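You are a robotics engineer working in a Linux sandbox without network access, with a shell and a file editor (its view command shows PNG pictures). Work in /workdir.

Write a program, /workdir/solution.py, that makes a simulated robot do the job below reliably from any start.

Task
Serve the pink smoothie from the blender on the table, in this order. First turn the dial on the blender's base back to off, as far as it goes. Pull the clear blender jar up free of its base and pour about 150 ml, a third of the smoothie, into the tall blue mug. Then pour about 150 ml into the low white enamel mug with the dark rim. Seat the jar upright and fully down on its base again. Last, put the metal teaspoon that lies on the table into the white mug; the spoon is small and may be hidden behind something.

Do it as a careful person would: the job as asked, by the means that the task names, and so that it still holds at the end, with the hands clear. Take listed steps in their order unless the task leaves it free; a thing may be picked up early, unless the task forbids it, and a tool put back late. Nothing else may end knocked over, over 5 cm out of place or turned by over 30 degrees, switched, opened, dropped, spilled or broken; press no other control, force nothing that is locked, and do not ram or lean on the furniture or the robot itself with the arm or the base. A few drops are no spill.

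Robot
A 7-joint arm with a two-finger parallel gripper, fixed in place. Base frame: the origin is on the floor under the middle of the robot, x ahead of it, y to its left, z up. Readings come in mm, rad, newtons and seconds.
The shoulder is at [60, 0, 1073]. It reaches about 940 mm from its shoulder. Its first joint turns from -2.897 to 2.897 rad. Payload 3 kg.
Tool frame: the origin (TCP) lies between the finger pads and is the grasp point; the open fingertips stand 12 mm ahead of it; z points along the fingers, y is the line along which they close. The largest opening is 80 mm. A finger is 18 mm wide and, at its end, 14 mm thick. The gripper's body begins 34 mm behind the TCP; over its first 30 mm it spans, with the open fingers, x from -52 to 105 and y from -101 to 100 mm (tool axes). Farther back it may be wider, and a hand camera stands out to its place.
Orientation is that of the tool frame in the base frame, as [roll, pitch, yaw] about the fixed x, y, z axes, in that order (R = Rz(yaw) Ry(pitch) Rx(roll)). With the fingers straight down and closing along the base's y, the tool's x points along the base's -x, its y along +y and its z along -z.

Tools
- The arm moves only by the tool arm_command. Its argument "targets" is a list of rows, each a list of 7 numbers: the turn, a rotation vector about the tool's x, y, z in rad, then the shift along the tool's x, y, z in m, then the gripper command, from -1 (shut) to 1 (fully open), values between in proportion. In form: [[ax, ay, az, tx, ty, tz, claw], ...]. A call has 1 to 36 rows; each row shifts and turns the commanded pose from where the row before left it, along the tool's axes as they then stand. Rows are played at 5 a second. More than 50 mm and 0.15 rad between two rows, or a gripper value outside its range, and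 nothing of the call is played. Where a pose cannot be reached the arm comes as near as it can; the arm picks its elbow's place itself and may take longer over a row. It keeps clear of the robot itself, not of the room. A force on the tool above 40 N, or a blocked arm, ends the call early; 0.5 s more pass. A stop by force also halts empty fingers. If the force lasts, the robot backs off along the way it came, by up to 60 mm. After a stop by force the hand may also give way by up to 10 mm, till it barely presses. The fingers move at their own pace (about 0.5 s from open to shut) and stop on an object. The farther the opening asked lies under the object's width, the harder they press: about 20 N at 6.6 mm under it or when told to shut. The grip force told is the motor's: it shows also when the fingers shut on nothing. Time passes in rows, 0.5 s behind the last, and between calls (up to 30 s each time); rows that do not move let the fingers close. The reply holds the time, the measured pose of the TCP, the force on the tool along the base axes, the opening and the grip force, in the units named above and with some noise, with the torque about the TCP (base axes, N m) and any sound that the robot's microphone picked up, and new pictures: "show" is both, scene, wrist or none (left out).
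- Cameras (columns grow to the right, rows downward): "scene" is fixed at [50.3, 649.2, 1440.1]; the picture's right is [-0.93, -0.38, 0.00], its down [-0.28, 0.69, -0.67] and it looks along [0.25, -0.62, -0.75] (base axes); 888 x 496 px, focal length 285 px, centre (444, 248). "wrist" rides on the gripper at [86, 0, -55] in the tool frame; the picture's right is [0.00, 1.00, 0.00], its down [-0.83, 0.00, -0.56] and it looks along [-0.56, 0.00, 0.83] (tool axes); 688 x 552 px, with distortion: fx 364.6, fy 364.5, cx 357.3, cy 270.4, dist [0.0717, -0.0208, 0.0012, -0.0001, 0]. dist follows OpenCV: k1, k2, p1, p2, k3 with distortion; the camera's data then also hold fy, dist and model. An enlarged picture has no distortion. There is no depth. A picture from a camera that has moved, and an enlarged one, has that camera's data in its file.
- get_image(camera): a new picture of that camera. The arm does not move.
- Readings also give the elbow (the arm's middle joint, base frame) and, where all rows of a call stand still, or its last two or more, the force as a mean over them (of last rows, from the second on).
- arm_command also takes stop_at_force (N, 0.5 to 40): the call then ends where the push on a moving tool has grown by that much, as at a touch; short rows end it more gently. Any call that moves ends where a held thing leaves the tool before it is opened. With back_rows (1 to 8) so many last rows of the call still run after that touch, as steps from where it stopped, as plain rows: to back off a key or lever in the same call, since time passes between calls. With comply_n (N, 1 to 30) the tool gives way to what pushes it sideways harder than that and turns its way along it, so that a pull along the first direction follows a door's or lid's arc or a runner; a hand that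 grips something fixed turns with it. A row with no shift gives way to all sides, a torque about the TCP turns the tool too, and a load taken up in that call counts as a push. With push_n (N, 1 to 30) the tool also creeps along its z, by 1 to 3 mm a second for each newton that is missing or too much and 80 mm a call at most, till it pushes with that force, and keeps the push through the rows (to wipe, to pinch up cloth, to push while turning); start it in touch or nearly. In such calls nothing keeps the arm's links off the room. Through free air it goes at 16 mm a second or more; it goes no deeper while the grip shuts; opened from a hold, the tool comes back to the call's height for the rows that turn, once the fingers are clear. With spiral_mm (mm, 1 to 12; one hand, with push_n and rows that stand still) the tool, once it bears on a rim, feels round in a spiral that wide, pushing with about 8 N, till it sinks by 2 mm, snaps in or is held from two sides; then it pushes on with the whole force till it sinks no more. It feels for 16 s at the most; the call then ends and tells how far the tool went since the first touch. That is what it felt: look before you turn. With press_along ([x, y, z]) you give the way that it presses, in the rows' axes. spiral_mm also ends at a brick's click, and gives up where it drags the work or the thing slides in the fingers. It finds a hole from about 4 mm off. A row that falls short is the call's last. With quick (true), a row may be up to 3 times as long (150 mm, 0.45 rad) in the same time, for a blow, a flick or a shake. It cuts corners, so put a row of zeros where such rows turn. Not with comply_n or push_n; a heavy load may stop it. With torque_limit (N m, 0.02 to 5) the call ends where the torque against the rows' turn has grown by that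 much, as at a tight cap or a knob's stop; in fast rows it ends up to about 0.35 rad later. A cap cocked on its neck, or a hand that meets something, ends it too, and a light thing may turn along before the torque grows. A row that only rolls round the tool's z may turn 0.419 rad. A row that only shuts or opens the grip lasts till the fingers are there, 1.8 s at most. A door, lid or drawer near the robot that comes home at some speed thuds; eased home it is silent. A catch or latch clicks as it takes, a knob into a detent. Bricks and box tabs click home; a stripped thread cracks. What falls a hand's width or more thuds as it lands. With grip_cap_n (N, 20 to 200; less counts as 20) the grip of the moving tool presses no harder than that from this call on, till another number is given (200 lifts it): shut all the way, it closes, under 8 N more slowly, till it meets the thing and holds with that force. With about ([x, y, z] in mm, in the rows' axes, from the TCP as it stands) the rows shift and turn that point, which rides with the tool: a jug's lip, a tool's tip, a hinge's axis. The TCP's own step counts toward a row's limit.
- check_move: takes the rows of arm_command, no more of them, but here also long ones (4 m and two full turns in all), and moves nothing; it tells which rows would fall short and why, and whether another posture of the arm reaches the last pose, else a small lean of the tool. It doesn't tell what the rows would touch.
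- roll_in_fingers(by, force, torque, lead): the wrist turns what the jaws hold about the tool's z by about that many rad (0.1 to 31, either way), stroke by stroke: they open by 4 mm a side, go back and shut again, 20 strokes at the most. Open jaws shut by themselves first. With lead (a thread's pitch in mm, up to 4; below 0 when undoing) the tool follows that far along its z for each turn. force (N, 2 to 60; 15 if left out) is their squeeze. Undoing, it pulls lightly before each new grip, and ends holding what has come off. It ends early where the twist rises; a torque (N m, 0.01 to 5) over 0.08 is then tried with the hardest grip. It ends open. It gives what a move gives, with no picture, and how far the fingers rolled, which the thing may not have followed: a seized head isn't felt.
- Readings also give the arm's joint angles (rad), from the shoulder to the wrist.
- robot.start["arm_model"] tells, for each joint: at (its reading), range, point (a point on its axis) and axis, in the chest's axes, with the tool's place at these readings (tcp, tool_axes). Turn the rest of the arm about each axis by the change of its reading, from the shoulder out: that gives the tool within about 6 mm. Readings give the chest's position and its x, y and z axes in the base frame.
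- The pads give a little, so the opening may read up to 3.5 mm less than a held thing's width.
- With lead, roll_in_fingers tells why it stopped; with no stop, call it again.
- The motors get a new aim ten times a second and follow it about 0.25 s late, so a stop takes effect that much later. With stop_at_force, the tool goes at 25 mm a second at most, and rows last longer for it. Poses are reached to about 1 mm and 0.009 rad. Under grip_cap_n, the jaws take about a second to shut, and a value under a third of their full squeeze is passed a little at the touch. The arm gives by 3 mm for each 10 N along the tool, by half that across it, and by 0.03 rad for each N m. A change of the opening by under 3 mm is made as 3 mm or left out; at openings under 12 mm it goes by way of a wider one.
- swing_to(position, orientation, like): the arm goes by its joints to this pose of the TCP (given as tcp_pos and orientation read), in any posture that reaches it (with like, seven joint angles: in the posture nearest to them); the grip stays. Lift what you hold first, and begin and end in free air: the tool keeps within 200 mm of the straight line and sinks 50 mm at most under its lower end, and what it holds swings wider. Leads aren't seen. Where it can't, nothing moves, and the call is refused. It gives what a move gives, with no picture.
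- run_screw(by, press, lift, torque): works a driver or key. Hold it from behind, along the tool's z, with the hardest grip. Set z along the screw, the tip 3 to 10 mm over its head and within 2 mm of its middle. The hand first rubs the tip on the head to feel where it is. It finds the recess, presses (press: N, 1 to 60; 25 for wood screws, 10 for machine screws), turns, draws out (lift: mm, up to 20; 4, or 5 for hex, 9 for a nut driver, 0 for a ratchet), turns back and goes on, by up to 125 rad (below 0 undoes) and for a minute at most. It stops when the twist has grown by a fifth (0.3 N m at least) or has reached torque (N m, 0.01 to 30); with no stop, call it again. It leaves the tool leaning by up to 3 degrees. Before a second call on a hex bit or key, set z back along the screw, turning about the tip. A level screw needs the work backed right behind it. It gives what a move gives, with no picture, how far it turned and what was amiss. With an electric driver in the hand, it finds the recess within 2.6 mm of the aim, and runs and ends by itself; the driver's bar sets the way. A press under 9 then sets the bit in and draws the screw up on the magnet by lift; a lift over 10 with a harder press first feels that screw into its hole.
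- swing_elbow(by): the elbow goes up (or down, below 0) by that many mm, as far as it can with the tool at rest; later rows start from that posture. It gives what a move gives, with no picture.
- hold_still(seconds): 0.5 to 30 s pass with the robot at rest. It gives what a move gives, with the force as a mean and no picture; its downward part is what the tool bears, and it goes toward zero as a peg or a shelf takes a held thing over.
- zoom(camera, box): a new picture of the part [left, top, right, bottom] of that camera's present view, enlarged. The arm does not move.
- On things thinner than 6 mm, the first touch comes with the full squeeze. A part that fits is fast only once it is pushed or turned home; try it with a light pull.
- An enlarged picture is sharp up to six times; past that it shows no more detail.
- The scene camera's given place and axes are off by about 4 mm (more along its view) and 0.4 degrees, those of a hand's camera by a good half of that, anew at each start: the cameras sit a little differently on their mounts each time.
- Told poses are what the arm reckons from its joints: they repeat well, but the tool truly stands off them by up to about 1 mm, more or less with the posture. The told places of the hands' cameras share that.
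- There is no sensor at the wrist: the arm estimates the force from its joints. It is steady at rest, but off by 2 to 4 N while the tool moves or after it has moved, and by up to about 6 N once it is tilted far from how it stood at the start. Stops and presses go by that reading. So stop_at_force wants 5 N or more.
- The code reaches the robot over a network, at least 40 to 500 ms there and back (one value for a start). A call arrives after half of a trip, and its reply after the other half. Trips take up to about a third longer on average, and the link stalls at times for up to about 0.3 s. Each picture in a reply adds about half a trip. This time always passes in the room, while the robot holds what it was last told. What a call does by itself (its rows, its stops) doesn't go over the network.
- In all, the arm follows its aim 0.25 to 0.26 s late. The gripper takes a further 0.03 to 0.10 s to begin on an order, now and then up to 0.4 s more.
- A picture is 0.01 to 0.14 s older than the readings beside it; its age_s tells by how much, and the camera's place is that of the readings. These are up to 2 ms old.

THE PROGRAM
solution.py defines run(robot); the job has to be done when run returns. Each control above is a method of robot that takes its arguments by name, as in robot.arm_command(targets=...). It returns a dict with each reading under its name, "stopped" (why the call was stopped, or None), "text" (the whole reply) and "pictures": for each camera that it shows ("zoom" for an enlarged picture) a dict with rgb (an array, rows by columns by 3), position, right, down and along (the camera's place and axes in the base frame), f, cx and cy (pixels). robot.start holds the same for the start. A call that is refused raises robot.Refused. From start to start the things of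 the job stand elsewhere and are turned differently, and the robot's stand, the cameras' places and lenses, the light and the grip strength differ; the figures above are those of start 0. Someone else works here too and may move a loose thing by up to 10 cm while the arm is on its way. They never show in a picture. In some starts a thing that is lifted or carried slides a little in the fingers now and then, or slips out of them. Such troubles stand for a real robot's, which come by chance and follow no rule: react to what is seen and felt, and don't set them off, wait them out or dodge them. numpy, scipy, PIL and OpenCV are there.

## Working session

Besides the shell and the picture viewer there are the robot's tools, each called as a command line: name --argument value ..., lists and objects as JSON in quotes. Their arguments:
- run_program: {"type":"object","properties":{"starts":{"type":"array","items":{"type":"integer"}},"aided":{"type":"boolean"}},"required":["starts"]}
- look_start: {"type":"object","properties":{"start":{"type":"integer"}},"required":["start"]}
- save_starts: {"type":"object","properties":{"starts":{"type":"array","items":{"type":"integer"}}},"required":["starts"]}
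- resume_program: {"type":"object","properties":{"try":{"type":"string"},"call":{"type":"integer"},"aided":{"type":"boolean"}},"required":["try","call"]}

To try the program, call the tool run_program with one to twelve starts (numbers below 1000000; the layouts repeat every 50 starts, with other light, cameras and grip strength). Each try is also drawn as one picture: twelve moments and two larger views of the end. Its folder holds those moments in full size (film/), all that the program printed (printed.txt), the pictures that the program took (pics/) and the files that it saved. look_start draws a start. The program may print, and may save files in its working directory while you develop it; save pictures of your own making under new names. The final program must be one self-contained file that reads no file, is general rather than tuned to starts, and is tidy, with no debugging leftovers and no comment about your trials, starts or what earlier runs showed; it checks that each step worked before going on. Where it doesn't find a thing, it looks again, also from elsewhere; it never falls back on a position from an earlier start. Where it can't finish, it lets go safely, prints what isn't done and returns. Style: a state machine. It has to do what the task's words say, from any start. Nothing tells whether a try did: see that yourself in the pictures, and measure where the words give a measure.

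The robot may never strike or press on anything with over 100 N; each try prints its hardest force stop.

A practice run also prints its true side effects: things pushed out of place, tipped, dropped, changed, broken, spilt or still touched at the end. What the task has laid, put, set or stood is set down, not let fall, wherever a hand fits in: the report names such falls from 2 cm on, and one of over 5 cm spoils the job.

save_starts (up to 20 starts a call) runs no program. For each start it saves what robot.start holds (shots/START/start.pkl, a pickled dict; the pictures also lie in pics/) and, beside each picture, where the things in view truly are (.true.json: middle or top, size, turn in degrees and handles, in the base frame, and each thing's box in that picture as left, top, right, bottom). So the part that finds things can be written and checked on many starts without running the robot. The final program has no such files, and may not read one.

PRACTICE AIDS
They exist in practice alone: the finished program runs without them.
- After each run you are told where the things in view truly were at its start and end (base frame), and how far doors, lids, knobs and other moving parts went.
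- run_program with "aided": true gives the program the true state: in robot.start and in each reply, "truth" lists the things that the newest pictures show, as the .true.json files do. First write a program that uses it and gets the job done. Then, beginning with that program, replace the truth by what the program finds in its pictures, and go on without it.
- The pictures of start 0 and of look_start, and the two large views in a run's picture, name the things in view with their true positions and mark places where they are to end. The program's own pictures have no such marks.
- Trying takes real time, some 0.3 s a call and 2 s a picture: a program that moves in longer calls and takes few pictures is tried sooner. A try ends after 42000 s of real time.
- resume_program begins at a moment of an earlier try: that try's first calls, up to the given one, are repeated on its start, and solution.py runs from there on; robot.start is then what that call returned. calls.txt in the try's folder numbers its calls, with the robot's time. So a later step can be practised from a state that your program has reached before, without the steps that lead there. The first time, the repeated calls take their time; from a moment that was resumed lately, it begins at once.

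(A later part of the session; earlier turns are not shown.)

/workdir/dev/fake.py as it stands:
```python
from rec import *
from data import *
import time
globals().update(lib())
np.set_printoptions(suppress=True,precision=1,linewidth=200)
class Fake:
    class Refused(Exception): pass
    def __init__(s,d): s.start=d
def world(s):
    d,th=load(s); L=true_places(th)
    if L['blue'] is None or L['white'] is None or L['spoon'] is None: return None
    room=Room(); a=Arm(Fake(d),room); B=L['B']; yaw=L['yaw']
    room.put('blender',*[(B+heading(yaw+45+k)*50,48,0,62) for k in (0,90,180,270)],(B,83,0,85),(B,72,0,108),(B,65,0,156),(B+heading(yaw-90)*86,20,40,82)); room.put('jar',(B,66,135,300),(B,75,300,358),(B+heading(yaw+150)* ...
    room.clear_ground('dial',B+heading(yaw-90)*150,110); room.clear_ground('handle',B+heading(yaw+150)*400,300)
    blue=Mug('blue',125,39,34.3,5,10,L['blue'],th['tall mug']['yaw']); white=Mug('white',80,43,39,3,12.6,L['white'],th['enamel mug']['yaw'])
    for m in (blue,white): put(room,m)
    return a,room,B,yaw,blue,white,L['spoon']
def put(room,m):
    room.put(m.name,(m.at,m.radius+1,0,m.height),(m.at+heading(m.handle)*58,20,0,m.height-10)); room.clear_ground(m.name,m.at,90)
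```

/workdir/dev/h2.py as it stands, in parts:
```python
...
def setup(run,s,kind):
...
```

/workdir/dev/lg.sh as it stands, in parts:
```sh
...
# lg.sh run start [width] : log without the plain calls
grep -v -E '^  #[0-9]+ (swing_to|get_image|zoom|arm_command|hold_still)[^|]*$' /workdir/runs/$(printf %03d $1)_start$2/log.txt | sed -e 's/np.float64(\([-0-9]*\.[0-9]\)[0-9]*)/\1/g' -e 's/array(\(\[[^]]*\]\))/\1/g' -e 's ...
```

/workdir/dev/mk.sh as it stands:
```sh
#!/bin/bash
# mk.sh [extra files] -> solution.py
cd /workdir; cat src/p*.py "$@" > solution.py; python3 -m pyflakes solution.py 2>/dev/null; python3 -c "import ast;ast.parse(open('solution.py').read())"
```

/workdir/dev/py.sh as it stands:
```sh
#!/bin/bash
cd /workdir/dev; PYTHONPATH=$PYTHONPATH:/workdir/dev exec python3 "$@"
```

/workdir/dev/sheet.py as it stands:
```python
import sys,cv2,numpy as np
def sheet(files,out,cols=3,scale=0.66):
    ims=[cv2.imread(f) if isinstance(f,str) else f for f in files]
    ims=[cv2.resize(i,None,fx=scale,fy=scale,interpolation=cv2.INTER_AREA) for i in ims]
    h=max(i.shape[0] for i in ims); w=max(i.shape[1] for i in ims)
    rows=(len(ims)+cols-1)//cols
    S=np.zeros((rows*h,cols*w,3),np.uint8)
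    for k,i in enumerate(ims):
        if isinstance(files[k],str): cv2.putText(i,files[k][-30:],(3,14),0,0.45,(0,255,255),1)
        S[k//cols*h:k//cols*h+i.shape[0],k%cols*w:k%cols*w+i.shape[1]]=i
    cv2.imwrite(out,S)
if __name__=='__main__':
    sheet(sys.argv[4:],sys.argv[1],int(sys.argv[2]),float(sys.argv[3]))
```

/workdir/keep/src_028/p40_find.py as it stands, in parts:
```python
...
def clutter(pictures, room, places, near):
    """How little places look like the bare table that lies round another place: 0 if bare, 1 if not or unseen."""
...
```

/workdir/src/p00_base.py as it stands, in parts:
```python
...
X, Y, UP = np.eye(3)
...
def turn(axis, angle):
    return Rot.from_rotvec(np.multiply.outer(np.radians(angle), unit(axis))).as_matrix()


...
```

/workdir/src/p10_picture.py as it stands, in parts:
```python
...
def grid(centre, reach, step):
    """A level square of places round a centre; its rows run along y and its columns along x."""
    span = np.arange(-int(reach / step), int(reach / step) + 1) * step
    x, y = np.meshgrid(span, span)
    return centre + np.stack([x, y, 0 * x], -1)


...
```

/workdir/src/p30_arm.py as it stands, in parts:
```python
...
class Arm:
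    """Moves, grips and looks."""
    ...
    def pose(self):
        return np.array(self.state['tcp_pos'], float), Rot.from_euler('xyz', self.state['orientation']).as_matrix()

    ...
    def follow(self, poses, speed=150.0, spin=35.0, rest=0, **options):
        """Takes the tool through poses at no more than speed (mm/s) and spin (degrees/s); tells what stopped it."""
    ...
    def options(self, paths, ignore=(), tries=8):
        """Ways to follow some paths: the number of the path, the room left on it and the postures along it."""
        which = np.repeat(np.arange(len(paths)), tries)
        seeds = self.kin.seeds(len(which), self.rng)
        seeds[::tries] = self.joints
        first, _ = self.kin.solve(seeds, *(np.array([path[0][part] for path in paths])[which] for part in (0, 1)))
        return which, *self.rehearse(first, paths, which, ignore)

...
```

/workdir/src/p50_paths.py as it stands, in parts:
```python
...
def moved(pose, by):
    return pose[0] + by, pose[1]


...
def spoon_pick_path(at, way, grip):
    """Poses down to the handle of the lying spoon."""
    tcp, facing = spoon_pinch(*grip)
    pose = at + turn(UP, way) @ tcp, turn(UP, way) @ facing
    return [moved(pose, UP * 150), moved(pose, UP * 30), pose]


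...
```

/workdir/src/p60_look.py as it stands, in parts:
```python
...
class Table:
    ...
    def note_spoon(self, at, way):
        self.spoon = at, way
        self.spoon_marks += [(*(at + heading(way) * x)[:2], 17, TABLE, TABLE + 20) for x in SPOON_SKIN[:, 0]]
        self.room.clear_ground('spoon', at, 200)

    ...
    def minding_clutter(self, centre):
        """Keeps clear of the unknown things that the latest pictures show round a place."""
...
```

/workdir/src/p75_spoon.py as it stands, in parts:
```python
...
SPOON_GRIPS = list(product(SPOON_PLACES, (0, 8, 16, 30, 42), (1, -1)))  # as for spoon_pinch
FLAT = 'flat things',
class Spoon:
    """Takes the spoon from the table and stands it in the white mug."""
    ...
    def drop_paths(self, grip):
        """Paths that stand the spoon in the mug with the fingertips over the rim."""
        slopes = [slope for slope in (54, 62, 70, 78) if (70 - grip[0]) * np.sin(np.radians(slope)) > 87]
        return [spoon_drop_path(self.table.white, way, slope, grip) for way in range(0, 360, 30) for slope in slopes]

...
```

View /workdir/tmp/a.jpg

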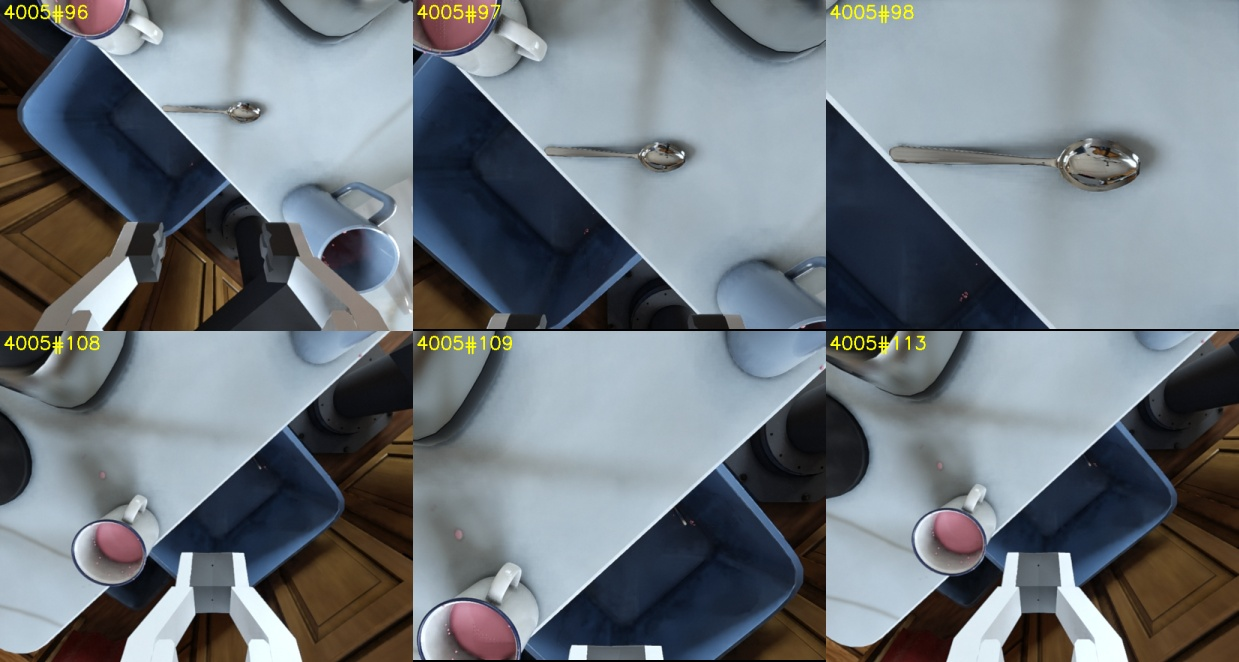

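```bash
cd /workdir; cat dev/h5.py dev/rec.py; cat dev/data.py
```

```text
from h2 import *
def hand_gap(path,B,yaw):
    return min((true_gap(p+HAND_SKIN[:,:3]@R.T,B,yaw)-HAND_SKIN[:,3]).min() for p,R in path)
class Stop(Exception): pass
def wrap_depth(at,way,B,yaw):
    P=((at+SPOON_SKIN[:,:3]@turn(UP,-way))-B)@turn(UP,8-yaw).T+[490,450,0]
    W=np.float32([[254,-50],[387,-68],[419,149],[284,168]])
    return max(cv2.pointPolygonTest(W,(float(p[0]),float(p[1])),True)+r for p,r in zip(P,SPOON_SKIN[:,3]))
def attempt(a,t,B,yaw,at,way):
    o=''; S=Spoon(t); t.spoon_marks=t.spoon_marks[:6]
    def stop(*x,**k): raise Stop
    a.follow=stop; a.grip=stop
    g=S.go_over
    def go_over(place):
        p=g(place); S.last=place,p; return p
    S.go_over=go_over
    for k in range(8):
        t.note_spoon(at,way)
        try: S.pick()
        except Stop: return o+'ok(%.0f)'%hand_gap(S.path,B,yaw)
        was=S.hemmed_in
        try: S.drag()
        except Stop:
            place,p=S.last; w=wrap_depth(*t.spoon,B,yaw)
            o+='drag%d(%.0f,%.0f;%.0f%s)>'%(place,apart(p[2][0],p[3][0]),t.spoon[1]-way,hand_gap(p,B,yaw),' WRAP%.0f'%w if w>0 else ''); at,way=t.spoon
        except Trouble:
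            if was: return o+'FAIL'
            o+='hemmed>'
    return o+'LOOP'
def room_xy(p,B,yaw): return ((p-B)@turn(UP,8-yaw).T)[:2].round()
if __name__=='__main__':
  for c in sys.argv[2:]:
    run,s=map(int,c.split(':')); rng=np.random.default_rng(s)
    a,room,B,yaw,t,rec=setup(run,s,'spoon'); a.travel=lambda q:True
    sp=rec['truth']['coffee spoon']; at=np.r_[sp['centre'][:2],760.]; way=sp['yaw']; t0=time.time(); t.note_spoon(at,way)
    res=[attempt(a,t,B,yaw,at,way)]
    for k in range(int(sys.argv[1])):
        while True:
            a2=at+heading(rng.uniform(0,360))*rng.uniform(40,100); w2=way+rng.uniform(-10,10); P=a2+SPOON_SKIN[:,:3]@turn(UP,-w2)
            if (room.to_things(P)-SPOON_SKIN[:,3]).min()>-3 and ((P-B)@turn(UP,8-yaw).T)[:,0].min()>-285 and true_gap(P,B,yaw).min()>10 and wrap_depth(a2,w2,B,yaw)<0: break
        res.append(str(room_xy(a2,B,yaw))+attempt(a,t,B,yaw,a2,w2))
    print(s,*res,'%.0fs'%(time.time()-t0),sep=' | ',flush=True)
import pickle,cv2,numpy as np,glob
from sheet import sheet
def recs(s,run='016'): return pickle.load(open(f'/workdir/keep/{run}_{s}.pkl','rb'))
def nums(run): return sorted(int(f.split('_')[-1][:-4]) for f in glob.glob(f'/workdir/keep/{run}_*.pkl'))
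def lab(p,t):
    im=p['rgb'][:,:,::-1].copy(); cv2.putText(im,t,(5,30),0,1,(0,255,255),2); return im
def lib():
    g={}; exec(''.join(open(f).read() for f in sorted(glob.glob('/workdir/src/p*.py'))),g); return g
def rr(run,s):
    out=[]
    with open(glob.glob(f'/workdir/runs/{run:03d}_start{s}/rec.pkl')[0],'rb') as f:
        while True:
            try: r=pickle.load(f)
            except EOFError: break
            r['pic']['rgb']=cv2.imdecode(r['pic']['rgb'],1)[...,::-1].copy(); out.append(r)
    return out
def rs(run): return sorted(int(f.split('start')[-1]) for f in glob.glob(f'/workdir/runs/{run:03d}_start*'))
import pickle,json,numpy as np,glob,os
def load(s):
    d=pickle.load(open(f'/workdir/shots/{s}/start.pkl','rb'))
    th={}
    for c in ['scene','wrist']:
        for t in json.load(open(f'/workdir/shots/{s}/pics/000_{c}.true.json'))['things']:
            th.setdefault(t['name'],dict(t,seen=''))['seen']+=c[0]
    return d,th
def starts(): return sorted(map(int,os.listdir('/workdir/shots')))
from lib0 import hdir,UP
def true_places(th):
    j=th['blender jar']; B=np.r_[j['centre'][:2],760]+hdir(j['yaw'])*14.2
    m=lambda t,r:np.r_[t['centre'][:2],760]-hdir(t['yaw'])*(t['size'][0]/2-r)
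    return dict(B=B,yaw=j['yaw'],blue=m(th['tall mug'],39) if 'tall mug' in th else None,white=m(th['enamel mug'],43) if 'enamel mug' in th else None,spoon=th.get('coffee spoon'))
```

```bash
cd /workdir; cat > dev/h20.py <<'E'
from h2 import *
run,s=31,4005
a,room,B,yaw,t,rec=setup(run,s,'spoon'); t.note_spoon(np.array([264.6,527,760.]),311.4)
S=Spoon(t)
S.grips = [grip for grip in SPOON_GRIPS if a.options(S.drop_paths(grip), tries=4)[1].max() > 10]
print(S.grips)
at,way=t.spoon
def show(tag):
    which,margin,traces=a.options([spoon_pick_path(at, way, grip) for grip in SPOON_GRIPS], FLAT, 24)
    print(tag,margin.reshape(len(SPOON_GRIPS),-1).max(1).round())
show('no clutter')
with S.minding_clutter():
    show('clutter')
    places=grid(at+UP*60,320,4); c=room.clutter(places)
cv2.imwrite('../tmp/a.jpg',cv2.resize(np.uint8(c>0)[::-1]*200,None,fx=4,fy=4))
print(len(t.views), [v.eye for v in t.views])
sheet([lab({'rgb':v.rgb.astype(np.uint8)},'v') for v in t.views+[t.wide_view]]+[cv2.resize(np.dstack([np.uint8(c>0)[::-1]*200]*3),(688,552))],'../tmp/a.jpg',3,0.6)
E
dev/py.sh h20.py 2>&1 | grep -v Gimbal
```

```text
[(-35, 16, 1), (-35, 16, -1), (-35, 30, 1), (-35, 30, -1), (-35, 42, 1), (-35, 42, -1), (-20, 16, -1), (-20, 30, 1), (-20, 30, -1), (-20, 42, 1), (-20, 42, -1), (-50, 0, -1), (-50, 8, 1), (-50, 8, -1), (-50, 16, 1), (-50, 16, -1), (-50, 30, 1), (-50, 30, -1), (-50, 42, 1), (-50, 42, -1)]
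no clutter [ -4.  -4. -14. -14. -22. -22. -28. -28. -34. -24.  10.  10.   1.   1.  -8.  -8. -23. -23. -29. -21. -19. -19. -23. -23. -24. -24. -28. -29. -31. -22.]
clutter [ -4.  -4. -14. -14. -22. -22. -28. -28. -34. -24.  10.  10.   1.   1.  -8.  -8. -23. -22. -29. -21. -19. -19. -23. -23. -24. -24. -29. -29. -31. -22.]
3 [array([ 345.3,  386.8, 1326.2]), array([ 244.4,  569.8, 1326.1]), array([ 579.5,  344.8, 1325.6])]
```

```bash
cd /workdir; for f in runs/0{21,22,28,29,30,31}_start*/log.txt; do awk -v f=$f '/> go_over/{g=$0; if (g !~ /None/) want=1} /> touch/{ if (want) {print substr(f,6,14), substr(g,13,150), $3; want=0}}' $f; done | sed 's/array//g; s/np.float64//g' | cut -c1-170; for s in 3003 4016 4018; do echo $s; awk '/== PICK_SPOON/{f=1} f' runs/031_start$s/log.txt | grep -v "swing_to\|zoom\|get_image" | cut -c1-170 | head -50; done
```

```text
022_start0/log  (0, ([-60., -20.,   0.]), (([281.7, 411.6, 760. ]), (277.74265808206917)), (34.999999999999964)) 8.4
022_start20/lo  (46.5, ([-10. ,  -0.3,   0. ]), (([285.5, 553.5, 760. ]), (48.18362747216601)), (34.999999999999986)) 3.9
022_start23/lo  (0, ([-90., -70.,   0.]), (([249.8, 460.8, 760. ]), (278.70884598656323)), (24.99999999999999)) 8.9
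022_start25/lo  (46.5, ([2.9, 6.6, 0. ]), (([241. , 367.9, 760. ]), (251.1761555877305)), (12.000000000000018)) 5.9
022_start27/lo  (46.5, ([-20.,  10.,   0.]), (([257.4, 434.4, 760. ]), (248.67564220505284)), (34.999999999999986)) 3.5
022_start28/lo  (46.5, ([-60.,  40.,   0.]), (([258. , 463.7, 760. ]), (105.31443585866353)), (34.999999999999986)) 3.7
022_start32/lo  (46.5, ([  0., -60.,   0.]), (([304.7, 331.8, 760. ]), (308.7901600723869)), (24.99999999999999)) 3.8
022_start34/lo  (46.5, ([  0., -70.,   0.]), (([468. , 199.6, 760. ]), (272.0199497880979)), (12.000000000000018)) 7.7
022_start9/log  (46.5, ([10.,  0.,  0.]), (([245.9, 430.8, 760. ]), (104.26339019353861)), (nan)) 5.9
028_start2018/  (46.5, ([50.3, 29.9,  0. ]), (([ 449.5, -267.8,  760. ]), (331.0614679792723)), (34.999999999999986)) 2.8
028_start2026/  (-25, ([-70., -60.,   0.]), (([270. , 518.2, 760. ]), (88.57416119296519)), (45.00000000000001)) 5.4
029_start3003/  (46.5, ([-33.5,  38.5,   0. ]), (([280.9, 262.7, 760. ]), (69.9742144823248)), (12.000000000000018)) 4.3
029_start3034/  (46.5, ([-38.4, -59.1,   0. ]), (([397. , 232.8, 760. ]), (235.69817086547994)), (25.000000000000018)) 4.3
029_start3034/  (0, ([ 20., -20.,   0.]), (([417.5, 216.1, 760. ]), (243.9222486694283)), (24.99999999999999)) 9.3
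030_start3003/  (46.5, ([  0., -20.,   0.]), (([290.3, 220.2, 760. ]), (34.8771426176516)), (12.000000000000018)) 5.5
030_start3015/  (-50, ([  40., -160.,    0.]), (([391.2, 138.4, 760. ]), (259.12592504968325)), (0.0)) 1.6
030_start3026/  (-50, ([-60., -50.,   0.]), (([298.9, 519.3, 760. ]), (85.05486280031516)), (45.00000000000001)) 0.5
030_start3026/  (-50, ([-70., -40.,   0.]), (([291.3, 529.5, 760. ]), (84.74482908692329)), (45.00000000000001)) 0.7
030_start3026/  (-50, ([-70., -40.,   0.]), (([291.9, 530. , 760. ]), (84.5707065166183)), (45.00000000000001)) 0.5
030_start3026/  (-50, ([-60., -50.,   0.]), (([300.4, 519.1, 760. ]), (83.00853053428997)), (45.00000000000001)) 0.4
030_start3026/  (-50, ([-60., -50.,   0.]), (([300.5, 519.5, 760. ]), (83.31551812352552)), (45.00000000000001)) 1.1
030_start3031/  (46.5, ([ 10., -20.,   0.]), (([239. , 479.2, 760. ]), (32.39455275631039)), (34.999999999999964)) 4.8
030_start3034/  (46.5, ([-50., -40.,   0.]), (([444.5, 222.6, 760. ]), (236.92632415442654)), (8.537736462515939e-07)) 7.6
031_start3003/  (-58, ([-40., -30.,   0.]), (([332.2, 265.4, 760. ]), (34.76111161375081)), (45.0)) 2.5
031_start3003/  (0, ([-20., -10.,   0.]), (([317.3, 257.6, 760. ]), (35.23867646726944)), (45.000000000000014)) 11.4
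031_start4005/  (46.5, ([-50.6, -30.1,   0. ]), (([267.6, 503. , 760. ]), (241.44408675024243)), (34.999999999999986)) 2.4
031_start4016/  (46.5, ([ 0., 20.,  0.]), (([ 374.7, -290.8,  760. ]), (195.67745263159725)), (12.000000000000018)) 6.3
031_start4018/  (46.5, ([53.8, 29.9,  0. ]), (([ 450.3, -267.6,  760. ]), (331.3679819857997)), (12.000000000000018)) 8.6
031_start4020/  (46.5, ([-10.1,  -0.3,   0. ]), (([283.8, 553.4, 760. ]), (47.851536980965506)), (34.999999999999986)) 6.2
031_start4027/  (46.5, ([-10., -20.,   0.]), (([266.5, 404.3, 760. ]), (248.62755556828637)), (35.0)) 6.2
3003
== PICK_SPOON 212.6
   > look_at_spoon (True, array([292.7, 242.9, 760. ]), (array([288.2, 239.6, 760. ]), np.float64(34.955403388192636)), array([nan, nan, nan]))
== FORCED
   > spot_mug [(1, np.float64(0.81))]
   > look_at_mug (True, 'blue', array([510.8, 217.1, 760. ]), array([510.6, 216.9, 760. ]), np.float64(72.5), array([nan, nan, nan]))
   > parking_places [(array([-136.,  -16.,    0.]), 12), (array([-176.,  -24.,    0.]), 12), (array([104., -32.,   0.]), 19), (array([-136.,  -56.,    0.]), 12), (array([
   > spot_mug [(0, np.float64(0.74))]
  #140 arm_command t253.3 real7362 cpu0.0 rows3 p[517.  180.4 903.8] F[ 0.   1.5 -0.2] w29.8
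   > spot_mug [(1, np.float64(0.65))]
  #142 arm_command t255.0 real7370 cpu0.0 rows1 p[517.  180.5 880.1] F[ 1.   1.4 -0.2] w29.8
  #143 arm_command t256.2 real7375 cpu0.0 rows2 p[516.9 180.2 880.6] F[ 1.5  0.9 -0.5] w5.8
  #144 arm_command t257.2 real7380 cpu0.0 rows2 p[516.  181.  891.2] F[ 1.3  0.5 -5.7] w5.8
  #145 arm_command t263.2 real7436 cpu0.0 rows5 p[381.5 164.7 892.5] F[ 1.1  1.2 -6.4] w5.8
  #146 arm_command t265.6 real7464 cpu0.0 rows9 p[382.  163.8 880.6] F[ 0.5 -0.5 -0.4] w5.8
   > touch 1.9
  #147 arm_command t267.2 real7481 cpu0.0 rows2 p[381.9 163.8 881. ] F[ 1.2  0.5 -0.3] w29.8
  #148 arm_command t268.6 real7486 cpu0.0 rows4 p[381.5 164.  949.3] F[ 0.2  1.1 -1.5] w29.8
   > spot_mug [(0, np.float64(0.8))]
   > look_at_mug (True, 'blue', array([374.6, 200.9, 760. ]), array([375.5, 198.7, 760. ]), np.float64(73.0), array([nan, nan, nan]))
   > trace error look_at_spoon TypeError('<lambda>() takes 3 positional arguments but 4 were given')
  #158 arm_command t290.5 real7560 cpu0.0 rows4 p[257.4 218.4 853.5] F[ 0.7  0.5 -1.1] w29.8 | out of reach, approached as far as the arm can: row 3 (row 3: the arm can't
  #159 arm_command t293.1 real7568 cpu0.0 rows6 p[257.2 220.3 924.1] F[ 0.6  0.8 -1. ] w29.8
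PICK_SPOON: the arm fell short
== PICK_SPOON 293.1
   > trace error look_at_spoon TypeError('<lambda>() takes 3 positional arguments but 4 were given')
  #167 arm_command t316.4 real7639 cpu0.0 rows4 p[269.6 227.9 804.1] F[ 0.8  0.8 -0.1] w29.8
  #168 arm_command t318.0 real7645 cpu0.0 rows1 p[269.5 227.2 779.4] F[0.1 0.1 0.4] w29.8
  #169 arm_command t319.8 real7651 cpu0.0 rows4 p[269.7 227.5 774.6] F[-0.2 -0.4  0.6] w29.8 STOP stopped in row 4: the force on the tool changed by as much as was asked;
   > touch 0.6
  #170 arm_command t320.6 real7654 cpu0.0 rows1 p[269.7 227.3 775.2] F[ 0.  -0.3  0. ] w29.8
  #171 arm_command t321.8 real7658 cpu0.0 rows2 p[269.7 227.3 775. ] F[ 0.  -0.5  0.2] w0.0
  #172 arm_command t322.6 real7661 cpu0.0 rows1 p[269.6 227.3 778.2] F[-0.1  0.  -0.4] w0.0
  #173 arm_command t323.8 real7666 cpu0.0 rows2 p[269.6 227.4 778.1] F[-0.1  0.1 -0.4] w30.1
  #174 arm_command t327.0 real7677 cpu0.0 rows13 p[269.9 226.9 925. ] F[ 0.1  2.  -1.1] w30.1
PICK_SPOON: the spoon does not lie flat between the fingers
== PICK_SPOON 327.0
   > trace error look_at_spoon TypeError('<lambda>() takes 3 positional arguments but 4 were given')
   > pick (False, None, 30.1)
== DRAG_SPOON 332.7
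   > go_over (46.5, None, (array([372.2, 295.4, 760. ]), np.float64(34.76111161375081)), None)
   > go_over (0, None, (array([372.2, 295.4, 760. ]), np.float64(34.76111161375081)), None)
   > go_over (-25, None, (array([372.2, 295.4, 760. ]), np.float64(34.76111161375081)), None)
   > go_over (-45, None, (array([372.2, 295.4, 760. ]), np.float64(34.76111161375081)), None)
   > go_over (-58, array([-40., -30.,   0.]), (array([332.2, 265.4, 760. ]), np.float64(34.76111161375081)), np.float64(45.0))
  #182 arm_command t370.1 real7849 cpu0.0 rows2 p[322.3 262.1 885.3] F[ 1.   1.4 -1.1] w0.0
  #183 arm_command t374.4 real7862 cpu0.0 rows4 p[322.6 261.8 794.4] F[ 0.2  0.9 -1.6] w0.0
  #184 arm_command t377.7 real7886 cpu0.0 rows12 p[323.  261.8 777.8] F[-0.4 -0.1 -1.5] w0.0 STOP stopped in row 12: the force on the tool changed by as much as was asked
   > touch 2.5
  #185 arm_command t378.5 real7896 cpu0.0 rows1 p[322.3 261.5 777.9] F[-0.2 -0.4  1.3] w0.0
  #186 arm_command t381.1 real7918 cpu0.0 rows2 p[284.  232.5 777.2] F[2.5 3.8 9.1] w0.0
4016
== PICK_SPOON 245.9
   > look_at_spoon (True, array([ 371.4, -314.9,  760. ]), (array([ 374.7, -310.8,  760. ]), np.float64(195.67745263159725)), array([nan, nan, nan]))
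   > pick (False, None, 44.0)
== DRAG_SPOON 273.5
   > go_over (46.5, array([ 0., 20.,  0.]), (array([ 374.7, -290.8,  760. ]), np.float64(195.67745263159725)), np.float64(12.000000000000018))
  #137 arm_command t297.7 real7917 cpu0.0 rows2 p[ 331.5 -329.4  883.9] F[2.1 0.5 1. ] w0.0
  #138 arm_command t302.1 real7927 cpu0.0 rows4 p[ 331.7 -329.5  793.4] F[0.5 0.1 1.4] w0.0
  #139 arm_command t305.1 real7933 cpu0.0 rows13 p[ 331.4 -329.7  780.4] F[0.9 0.9 2.8] w0.0 STOP stopped in row 11: the force on the tool changed by as much as was asked
   > touch 6.3
  #140 arm_command t306.2 real7936 cpu0.0 rows1 p[ 331.4 -329.7  780.3] F[0.2 0.1 8. ] w0.0
  #141 arm_command t307.7 real7940 cpu0.0 rows1 p[ 332.2 -310.3  780.2] F[-0.8 -3.5 10.7] w0.0
  #142 arm_command t309.7 real7945 cpu0.0 rows6 p[ 332.2 -309.3  887.1] F[ 1.5 -0.9  0.3] w0.0
== PICK_SPOON 309.7
   > trace error look_at_spoon TypeError('<lambda>() takes 3 positional arguments but 4 were given')
  #148 arm_command t336.6 real8027 cpu0.0 rows5 p[ 410.5 -283.1  803.1] F[-0.2 -1.1  1.8] w30.0
  #149 arm_command t338.3 real8031 cpu0.0 rows1 p[ 410.8 -282.3  778.3] F[0.9 0.  0.4] w30.0
  #150 arm_command t339.9 real8034 cpu0.0 rows4 p[ 410.8 -283.7  773.4] F[ 0.2 -0.7  1.7] w30.0
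   > touch 0.7
  #151 arm_command t340.8 real8036 cpu0.0 rows1 p[ 410.8 -283.7  773.4] F[ 0.5 -0.9 -0.1] w30.0
  #152 arm_command t342.1 real8040 cpu0.0 rows2 p[ 410.8 -283.7  773.4] F[ 0.8 -0.9 -0.3] w7.3
  #153 arm_command t343.6 real8045 cpu0.0 rows7 p[ 410.2 -282.8  802.5] F[ 0.7 -2.  -1.2] w0.0 STOP stopped in row 4: the held thing left the tool; the commanded pose is 
  #154 arm_command t345.1 real8049 cpu0.0 rows4 p[ 411.4 -284.5  777.8] F[-1.2 -0.8  7.1] w0.0
  #155 arm_command t346.9 real8054 cpu0.0 rows2 p[ 411.4 -284.8  777.9] F[ 0.2 -0.6  1.3] w30.0
  #156 arm_command t350.3 real8062 cpu0.0 rows13 p[ 410.1 -282.1  922.6] F[ 1.5 -1.4  0.1] w30.0
PICK_SPOON: the spoon does not lie flat between the fingers
== PICK_SPOON 350.3
   > trace error look_at_spoon TypeError('<lambda>() takes 3 positional arguments but 4 were given')
  #163 arm_command t372.7 real8121 cpu0.0 rows4 p[ 397.2 -284.1  803.8] F[ 0.8 -1.   1.5] w30.0
  #164 arm_command t374.5 real8125 cpu0.0 rows1 p[ 398.3 -283.4  778.8] F[ 1.5 -0.9  1.6] w30.0
  #165 arm_command t376.0 real8129 cpu0.0 rows4 p[ 397.2 -284.2  774.6] F[ 1.2 -1.3  1.9] w30.0
   > touch 0.8
  #166 arm_command t377.0 real8131 cpu0.0 rows1 p[ 397.2 -284.2  774.7] F[ 1.2 -1.3  2. ] w30.0
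  #167 arm_command t378.3 real8135 cpu0.0 rows2 p[ 397.4 -284.2  774.8] F[ 1.3 -0.7  1.2] w6.2
  #168 arm_command t380.5 real8143 cpu0.0 rows7 p[ 397.8 -284.5  804.6] F[-0.3 -1.5  0.9] w6.2
  #169 arm_command t382.4 real8148 cpu0.0 rows6 p[ 397.1 -283.9  923.4] F[ 0.6 -1.1  1. ] w6.2
   > pick (True, (-20, 16, -1), 6.2)
== PLACE_SPOON 382.4
  #170 arm_command t389.3 real8167 cpu0.1 rows30 p[ 672.3 -293.8  972.8] F[ 3.1  0.4 -0.1] w6.2
  #171 arm_command t393.7 real8184 cpu0.0 rows4 p[ 672.7 -293.2  880.5] F[ 2.  -0.4  1.6] w6.2
  #173 arm_command t396.2 real8196 cpu0.0 rows7 p[ 672.7 -293.8  861. ] F[ 1.2 -0.4  1.1] w6.2
  #174 arm_command t397.6 real8201 cpu0.0 rows2 p[ 672.7 -293.8  861.2] F[ 2.7 -0.6  1.7] w28.3
  #175 arm_command t399.8 real8207 cpu0.0 rows7 p[ 685.7 -270.5  945.7] F[ 1.8  1.  -0.3] w28.3
== CHECK_SPOON 399.8
   > spot_mug [(0, np.float64(0.88))]
   > look_at_mug (True, 'white', array([ 671.6, -294.9,  760. ]), array([ 672.5, -296.2,  760. ]), np.float64(-114.49999999999999), array([nan, nan, nan]))
== RETURN_MUGS 402.3
141 ml in the blue mug, 148 ml in the white mug
The smoothie is served.
4018
== PICK_SPOON 185.8
   > look_at_spoon (True, array([ 419.1, -279.7,  760. ]), (array([ 420.5, -278.2,  760. ]), np.float64(296.3679819857997)), array([nan, nan, nan]))
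   > pick (False, None, 43.9)
== DRAG_SPOON 215.2
   > go_over (46.5, array([53.8, 29.9,  0. ]), (array([ 450.3, -267.6,  760. ]), np.float64(331.3679819857997)), np.float64(12.000000000000018))
  #98 arm_command t243.8 real7893 cpu0.0 rows2 p[ 439.3 -326.1  884.3] F[-0.9  1.8 -0.4] w0.0
  #99 arm_command t248.4 real7904 cpu0.0 rows4 p[ 438.5 -325.3  792.6] F[0.4 0.6 1.8] w0.0
  #100 arm_command t251.3 real7911 cpu0.0 rows12 p[ 439.2 -326.8  782.7] F[ 0.1 -0.2  3.1] w0.0 STOP stopped in row 10: the force on the tool changed by as much as was as
   > touch 8.6
  #101 arm_command t252.5 real7914 cpu0.0 rows1 p[ 439.9 -325.8  782.2] F[ 0.7 -2.3  6.7] w0.0
  #102 arm_command t255.9 real7924 cpu0.0 rows9 p[ 492.6 -295.6  781.8] F[-1.4 -1.4  6. ] w0.0
  #103 arm_command t258.0 real7931 cpu0.0 rows6 p[ 491.3 -294.9  888.9] F[0.8 1.1 2.1] w0.0
== PICK_SPOON 258.0
   > trace error look_at_spoon TypeError('<lambda>() takes 3 positional arguments but 4 were given')
  #110 arm_command t284.2 real8020 cpu0.0 rows4 p[ 416.8 -249.3  803.9] F[-0.3 -0.1  1.1] w30.0
  #111 arm_command t286.1 real8025 cpu0.0 rows1 p[ 416.  -248.5  777.9] F[0.6 0.6 2.4] w30.0
  #112 arm_command t287.9 real8031 cpu0.0 rows4 p[ 416.  -249.5  773.4] F[0.9 1.  3.2] w29.9
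   > touch 0.6
  #113 arm_command t289.0 real8035 cpu0.0 rows1 p[ 415.9 -249.3  773.4] F[-0.2  2.6  4.9] w30.0
  #114 arm_command t290.6 real8040 cpu0.0 rows2 p[ 416.  -249.4  773.4] F[1.3 1.7 1. ] w0.0
  #115 arm_command t291.6 real8043 cpu0.0 rows1 p[ 416.1 -249.3  776.9] F[0.7 2.3 0.6] w0.0
  #116 arm_command t293.3 real8048 cpu0.0 rows2 p[ 416.4 -249.6  776.8] F[0.4 2.1 1.6] w30.0
  #117 arm_command t296.8 real8059 cpu0.0 rows13 p[ 415.2 -248.3  923.6] F[-0.2  0.6  0.8] w30.0
PICK_SPOON: the spoon does not lie flat between the fingers
== PICK_SPOON 296.8
   > trace error look_at_spoon TypeError('<lambda>() takes 3 positional arguments but 4 were given')
  #125 arm_command t329.9 real8176 cpu0.0 rows4 p[ 485.3 -266.7  804. ] F[0.2 0.9 1.8] w30.0
  #126 arm_command t331.8 real8182 cpu0.0 rows1 p[ 485.1 -268.6  779.4] F[-1.2  0.8  1.6] w30.0
  #127 arm_command t333.6 real8187 cpu0.0 rows4 p[ 484.8 -268.1  774.5] F[-0.7 -1.5  2.4] w29.8
   > touch 0.7
  #128 arm_command t334.8 real8192 cpu0.0 rows1 p[ 484.7 -267.9  774.5] F[-0.4 -1.   1.1] w30.0
  #129 arm_command t336.3 real8196 cpu0.0 rows2 p[ 484.6 -267.9  774.5] F[-0.7 -0.7  0.8] w7.2
  #130 arm_command t338.7 real8202 cpu0.0 rows7 p[ 485.9 -268.8  803.5] F[0.6 0.5 1.2] w7.2
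  #131 arm_command t341.0 real8209 cpu0.0 rows7 p[ 484.7 -267.9  924.4] F[-0.6  1.9  0.9] w7.2
   > pick (True, (-35, 16, 1), 7.2)
== PLACE_SPOON 341.0
  #132 arm_command t346.1 real8225 cpu0.2 rows20 p[ 705.3 -269.3  979.9] F[-0.3  0.1 -0.6] w7.2
  #133 arm_command t350.7 real8241 cpu0.0 rows4 p[ 703.9 -270.4  889. ] F[ 0.4  1.8 -0.1] w7.2
  #135 arm_command t353.6 real8253 cpu0.0 rows7 p[ 703.9 -270.5  869.6] F[-0.1  1.3  0.3] w7.2
  #136 arm_command t355.2 real8263 cpu0.0 rows2 p[ 703.8 -270.6  869.5] F[-0.1  1.4  0.5] w28.2
  #137 arm_command t357.6 real8269 cpu0.0 rows7 p[ 693.9 -288.9  959.5] F[-0.2  0.5  0.6] w28.2
== CHECK_SPOON 357.6
   > spot_mug [(0, np.float64(0.86))]
   > look_at_mug (True, 'white', array([ 694.1, -288.3,  760. ]), array([ 693.1, -287.8,  760. ]), np.float64(-178.50000000000003), array([nan, nan, nan]))
== RETURN_MUGS 360.4
164 ml in the blue mug, 142 ml in the white mug
The smoothie is served.
```

View /workdir/runs/031_start4005/film/10_213s.png

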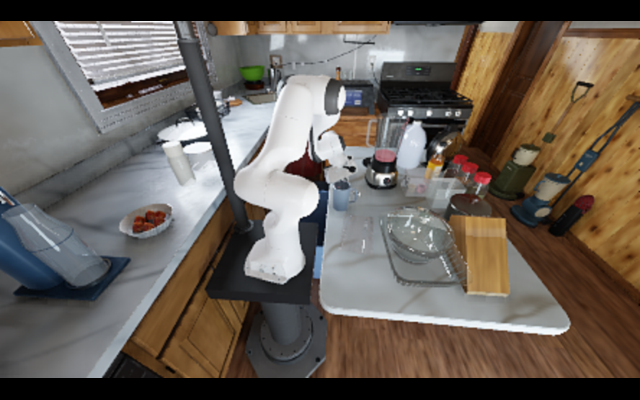

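```bash
cd /workdir; grep -h "swing_to" runs/0{20,21,22,23,24,25,26,27,28,29,30,31}_start*/log.txt | grep -c qerr; grep "swing_to" runs/0{20,21,22,23,24,25,26,27,28,29,30,31}_start*/log.txt | awk '/qerr/{for(i=1;i<=NF;i++) if($i=="qerr" && $(i+1)>0.3) print substr($0,6,130)}' | head -40;  grep -h "swing_to" runs/0{20,21,22,23,24,25,26,27,28,29,30,31}_start*/log.txt | awk '/qerr/{for(i=1;i<=NF;i++) if($i=="qerr") h[int($(i+1)*20)]++} END{for(k in h) print k/20, h[k]}' | sort -n | tr '\n' ';'; grep -c REFUSED runs/031*/log.txt; grep -h REFUSED runs/03*/log.txt | cut -c1-200 | head
```

```text
3967
020_start3/log.txt:  #14 swing_to t21.8 real55 cpu0.0 qerr 0.36
022_start15/log.txt:  #136 swing_to t231.3 real624 cpu0.4 qerr 1.06
022_start20/log.txt:  #24 swing_to t37.2 real97 cpu0.0 qerr 0.31
028_start2017/log.txt:  #117 swing_to t229.7 real5520 cpu1.1 qerr 0.31
029_start2030/log.txt:  #84 swing_to t196.3 real554 cpu0.0 qerr 1.06
029_start3003/log.txt:  #14 swing_to t21.4 real55 cpu0.0 qerr 0.35
029_start3014/log.txt:  #200 swing_to t441.8 real1479 cpu0.5 qerr 0.35
029_start3015/log.txt:  #138 swing_to t331.6 real1079 cpu0.0 qerr 0.41
029_start3022/log.txt:  #53 swing_to t92.7 real282 cpu0.0 qerr 0.36
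029_start3034/log.txt:  #95 swing_to t267.5 real934 cpu0.0 qerr 0.54 STOP the held thing left the tool; the commanded pose is now 
030_start3003/log.txt:  #14 swing_to t22.2 real57 cpu0.0 qerr 0.35
031_start3003/log.txt:  #14 swing_to t22.3 real61 cpu0.0 qerr 0.33
031_start4005/log.txt:  #118 swing_to t257.4 real7681 cpu0.0 qerr 0.90 STOP the force on the tool passed its limit at 46 N (the re
0 2793;0.05 993;0.1 119;0.15 34;0.2 10;0.25 5;0.3 3;0.35 5;0.4 1;0.5 1;0.9 1;1.05 2;runs/031_start3003/log.txt:0
runs/031_start3007/log.txt:0
runs/031_start3015/log.txt:0
runs/031_start4005/log.txt:0
runs/031_start4008/log.txt:0
runs/031_start4016/log.txt:0
runs/031_start4018/log.txt:0
runs/031_start4020/log.txt:0
runs/031_start4021/log.txt:0
runs/031_start4026/log.txt:0
runs/031_start4027/log.txt:0
runs/031_start4033/log.txt:0
  #290 REFUSED swing_to it found no way there; nothing moved
  #166 REFUSED swing_to it found no way there; nothing moved
  #168 REFUSED swing_to it found no way there; nothing moved
  #170 REFUSED swing_to it found no way there; nothing moved
  #171 REFUSED swing_to it found no way there; nothing moved
  #172 REFUSED swing_to it found no way there; nothing moved
  #173 REFUSED swing_to it found no way there; nothing moved
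  #174 REFUSED swing_to it found no way there; nothing moved
  #176 REFUSED swing_to it found no way there; nothing moved
  #177 REFUSED swing_to it found no way there; nothing movedgrep: runs/023_start*/log.txt: No such file or directory
grep: runs/023_start*/log.txt: No such file or directory
grep: runs/023_start*/log.txt: No such file or directory
```

```bash
cd /workdir; cat > dev/replay1.py <<'E'
np.set_printoptions(suppress=True, precision=3, linewidth=200)
def run(robot):
    s = robot.start
    print('clock', s['clock'], 'q', s['joint angles'], 'p', s['tcp_pos'], 'o', s['orientation'], 'F', s['wrist_force'])
    import pickle; pickle.dump({k: v for k, v in s.items() if k != 'pictures'}, open('state.pkl', 'wb'))
    def look(tag):
        r = robot.get_image(camera='wrist')
        print(tag, [(t['name'], t['centre'], t.get('yaw'), t.get('tilt')) for t in r.get('truth') or [] if 'spoon' in t['name'] or 'jar' in t['name']])
    look('start')
    if s['clock'] > 230: return
    a = Arm.__new__(Arm); a.robot = robot; a.state = s; a.opening = 0.0
    p, R = a.pose; spot = np.array([295.4, 492.1, 0]); shift = np.array([-50.6, -30.1, 0]); p = p - UP * 0.6
    a.follow([(p, R)])
    for k in np.linspace(0, 1, 5)[1:]:
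        T = turn(UP, -70 * k)
        print(a.follow([(spot + shift * k + T @ (p - spot), T @ R)], spin=20, stop_at_force=18), a.pose[0], a.state['wrist_force']); look(k)
    a.follow([moved(a.pose, UP * 100)]); look('end')
E
dev/mk.sh dev/replay1.py; sed -n 100,120p runs/031_start4005/calls.txt
```

```text
100 203.9 s swing_to
101 205.1 s arm_command
102 209.3 s arm_command
103 212.6 s arm_command
104 213.3 s arm_command
105 217.5 s arm_command
106 219.3 s arm_command
107 221.5 s swing_to
108 221.6 s get_image
109 221.7 s zoom
110 222.9 s zoom
111 223.1 s zoom
112 249.7 s swing_to
113 249.8 s get_image
114 249.9 s zoom
115 251.1 s zoom
116 251.3 s zoom
117 255.0 s swing_to
118 257.4 s swing_to
119 259.4 s swing_to
120 260.8 s swing_to
```

resume_program --try "031_start4005" --call 103 --aided true

```text
start 4005: the program ran to its end; ended at 222 s after 12 calls; force stops 0; side effects: none; picture: runs/032_start4005/film.png
truly, at the start (base frame, mm): blender dial middle [502.0, 463.0, 821.0], turned to 60.0 degrees (shut 0.0, open 60.0); blender jar middle [476.0, 548.0, 1006.0], turned 8.0 degrees; tall mug middle [284.0, 317.0, 823.0], turned 4.0 degrees; enamel mug middle [264.0, 678.0, 800.0], turned -72.0 degrees; coffee spoon middle [264.0, 528.0, 767.0], turned -48.0 degrees
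truly, at the end (base frame, mm): blender dial middle [502.0, 463.0, 821.0], turned to 0.0 degrees (shut 0.0, open 60.0); blender jar middle [476.0, 549.0, 1006.0], turned 9.0 degrees; tall mug middle [284.0, 317.0, 823.0], turned 4.0 degrees; enamel mug middle [264.0, 678.0, 800.0], turned -72.0 degrees; coffee spoon middle [102.0, 480.0, 9.0], turned 17.0 degrees; cordless blender middle [490.0, 550.0, 838.0], turned 8.0 degrees; clear wrap middle [336.0, 150.0, 763.0], its own corners [[254.0, 50.0, 760.0], [387.0, 32.0, 761.0], [419.0, 249.0, 760.0], [284.0, 268.0, 762.0]], 97% lying open; blender lid middle [485.0, 760.0, 777.0], turned 0.0 degrees; napkin ring middle [639.0, 475.0, 777.0], turned 0.0 degrees; clear bag middle [665.0, 475.0, 808.0]
truly, parts that move: blender dial turns from 0 (shut) to 60 (open) degrees: 60 at the start, -0 to 60 on the way, 0 at the end
clock 212.6 q [1.237, 0.656, 0.026, 1.93, -0.648, 1.005, -0.552] p [295.4, 492.7, 777.5] o [-3.138, -0.613, -0.852] F [-0.2, 2.4, 3.7]
start [('blender jar', [476.0, 549.0, 1006.0], 9.0, 0), ('coffee spoon', [321.0, 448.0, 767.0], -48.0, 5)]
None [283.9 485.2 777.1] [1.3, 1.7, 5.8]
0.25 [('blender jar', [476.0, 549.0, 1006.0], 9.0, 0), ('coffee spoon', [296.0, 436.0, 767.0], -64.0, 4)]
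None [270.3 478.2 777.1] [1.7, -0.4, 6.1]
0.5 [('blender jar', [476.0, 549.0, 1006.0], 9.0, 0), ('coffee spoon', [267.0, 427.0, 767.0], -81.0, 5)]
None [258.2 470.1 777.2] [-1.7, 1.3, 6.1]
0.75 [('blender jar', [476.0, 549.0, 1006.0], 9.0, 0), ('coffee spoon', [240.0, 422.0, 767.0], -98.0, 5)]
None [245.4 462.  777. ] [-1.3, 2.3, 4.1]
1.0 [('blender jar', [476.0, 549.0, 1006.0], 9.0, 0), ('coffee spoon', [214.0, 421.0, 759.0], -115.0, 11)]
end [('blender jar', [476.0, 549.0, 1006.0], 9.0, 0), ('coffee spoon', [102.0, 480.0, 9.0], 17.0, 155)]
```

resume_program --try "031_start4005" --call 118 --aided true

```text
start 4005: the program ran to its end; ended at 258 s after 1 calls; force stops 0; side effects: coffee spoon was dropped, not set down; picture: runs/033_start4005/film.png
truly, at the start (base frame, mm): blender dial middle [502.0, 463.0, 821.0], turned to 60.0 degrees (shut 0.0, open 60.0); blender jar middle [476.0, 548.0, 1006.0], turned 8.0 degrees; tall mug middle [284.0, 317.0, 823.0], turned 4.0 degrees; enamel mug middle [264.0, 678.0, 800.0], turned -72.0 degrees; coffee spoon middle [264.0, 528.0, 767.0], turned -48.0 degrees
truly, at the end (base frame, mm): blender dial middle [502.0, 463.0, 821.0], turned to 0.0 degrees (shut 0.0, open 60.0); blender jar middle [476.0, 549.0, 1006.0], turned 9.0 degrees; tall mug middle [284.0, 317.0, 823.0], turned 4.0 degrees; enamel mug middle [264.0, 678.0, 800.0], turned -72.0 degrees; clear food tub middle [753.0, 372.0, 820.0], turned 0.0 degrees; small pot lid middle [785.0, 225.0, 893.0], turned 0.0 degrees; clear bag middle [665.0, 475.0, 808.0]; napkin ring middle [639.0, 475.0, 777.0], turned 0.0 degrees; red cap middle [872.0, 350.0, 935.0], turned 0.0 degrees; red cap middle [858.0, 435.0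, 935.0], turned 8.0 degrees; napkin ring middle [691.0, 475.0, 777.0], turned 0.0 degrees; steel pot middle [785.0, 225.0, 817.0], turned 0.0 degrees; cordless blender middle [490.0, 550.0, 838.0], turned 8.0 degrees; casserole lid middle [535.0, 65.0, 919.0], turned 0.0 degrees; big spice jar middle [872.0, 350.0, 842.0], turned 0.0 degrees; big spice jar middle [858.0, 435.0, 842.0], turned 8.0 degrees
truly, parts that move: blender dial turns from 0 (shut) to 60 (open) degrees: 60 at the start, 0 to 60 on the way, 0 at the end
clock 258.1 q [-0.702, 1.162, 1.569, 1.948, -1.358, 1.089, -2.655] p [614.6, 343.1, 1007.8] o [-3.138, -0.37, 0.782] F [0.2, -0.4, -1.5]
start [('blender jar', [476.0, 549.0, 1006.0], 9.0, 0), ('coffee spoon', [79.0, 429.0, 11.0], -9.0, 0)]
```

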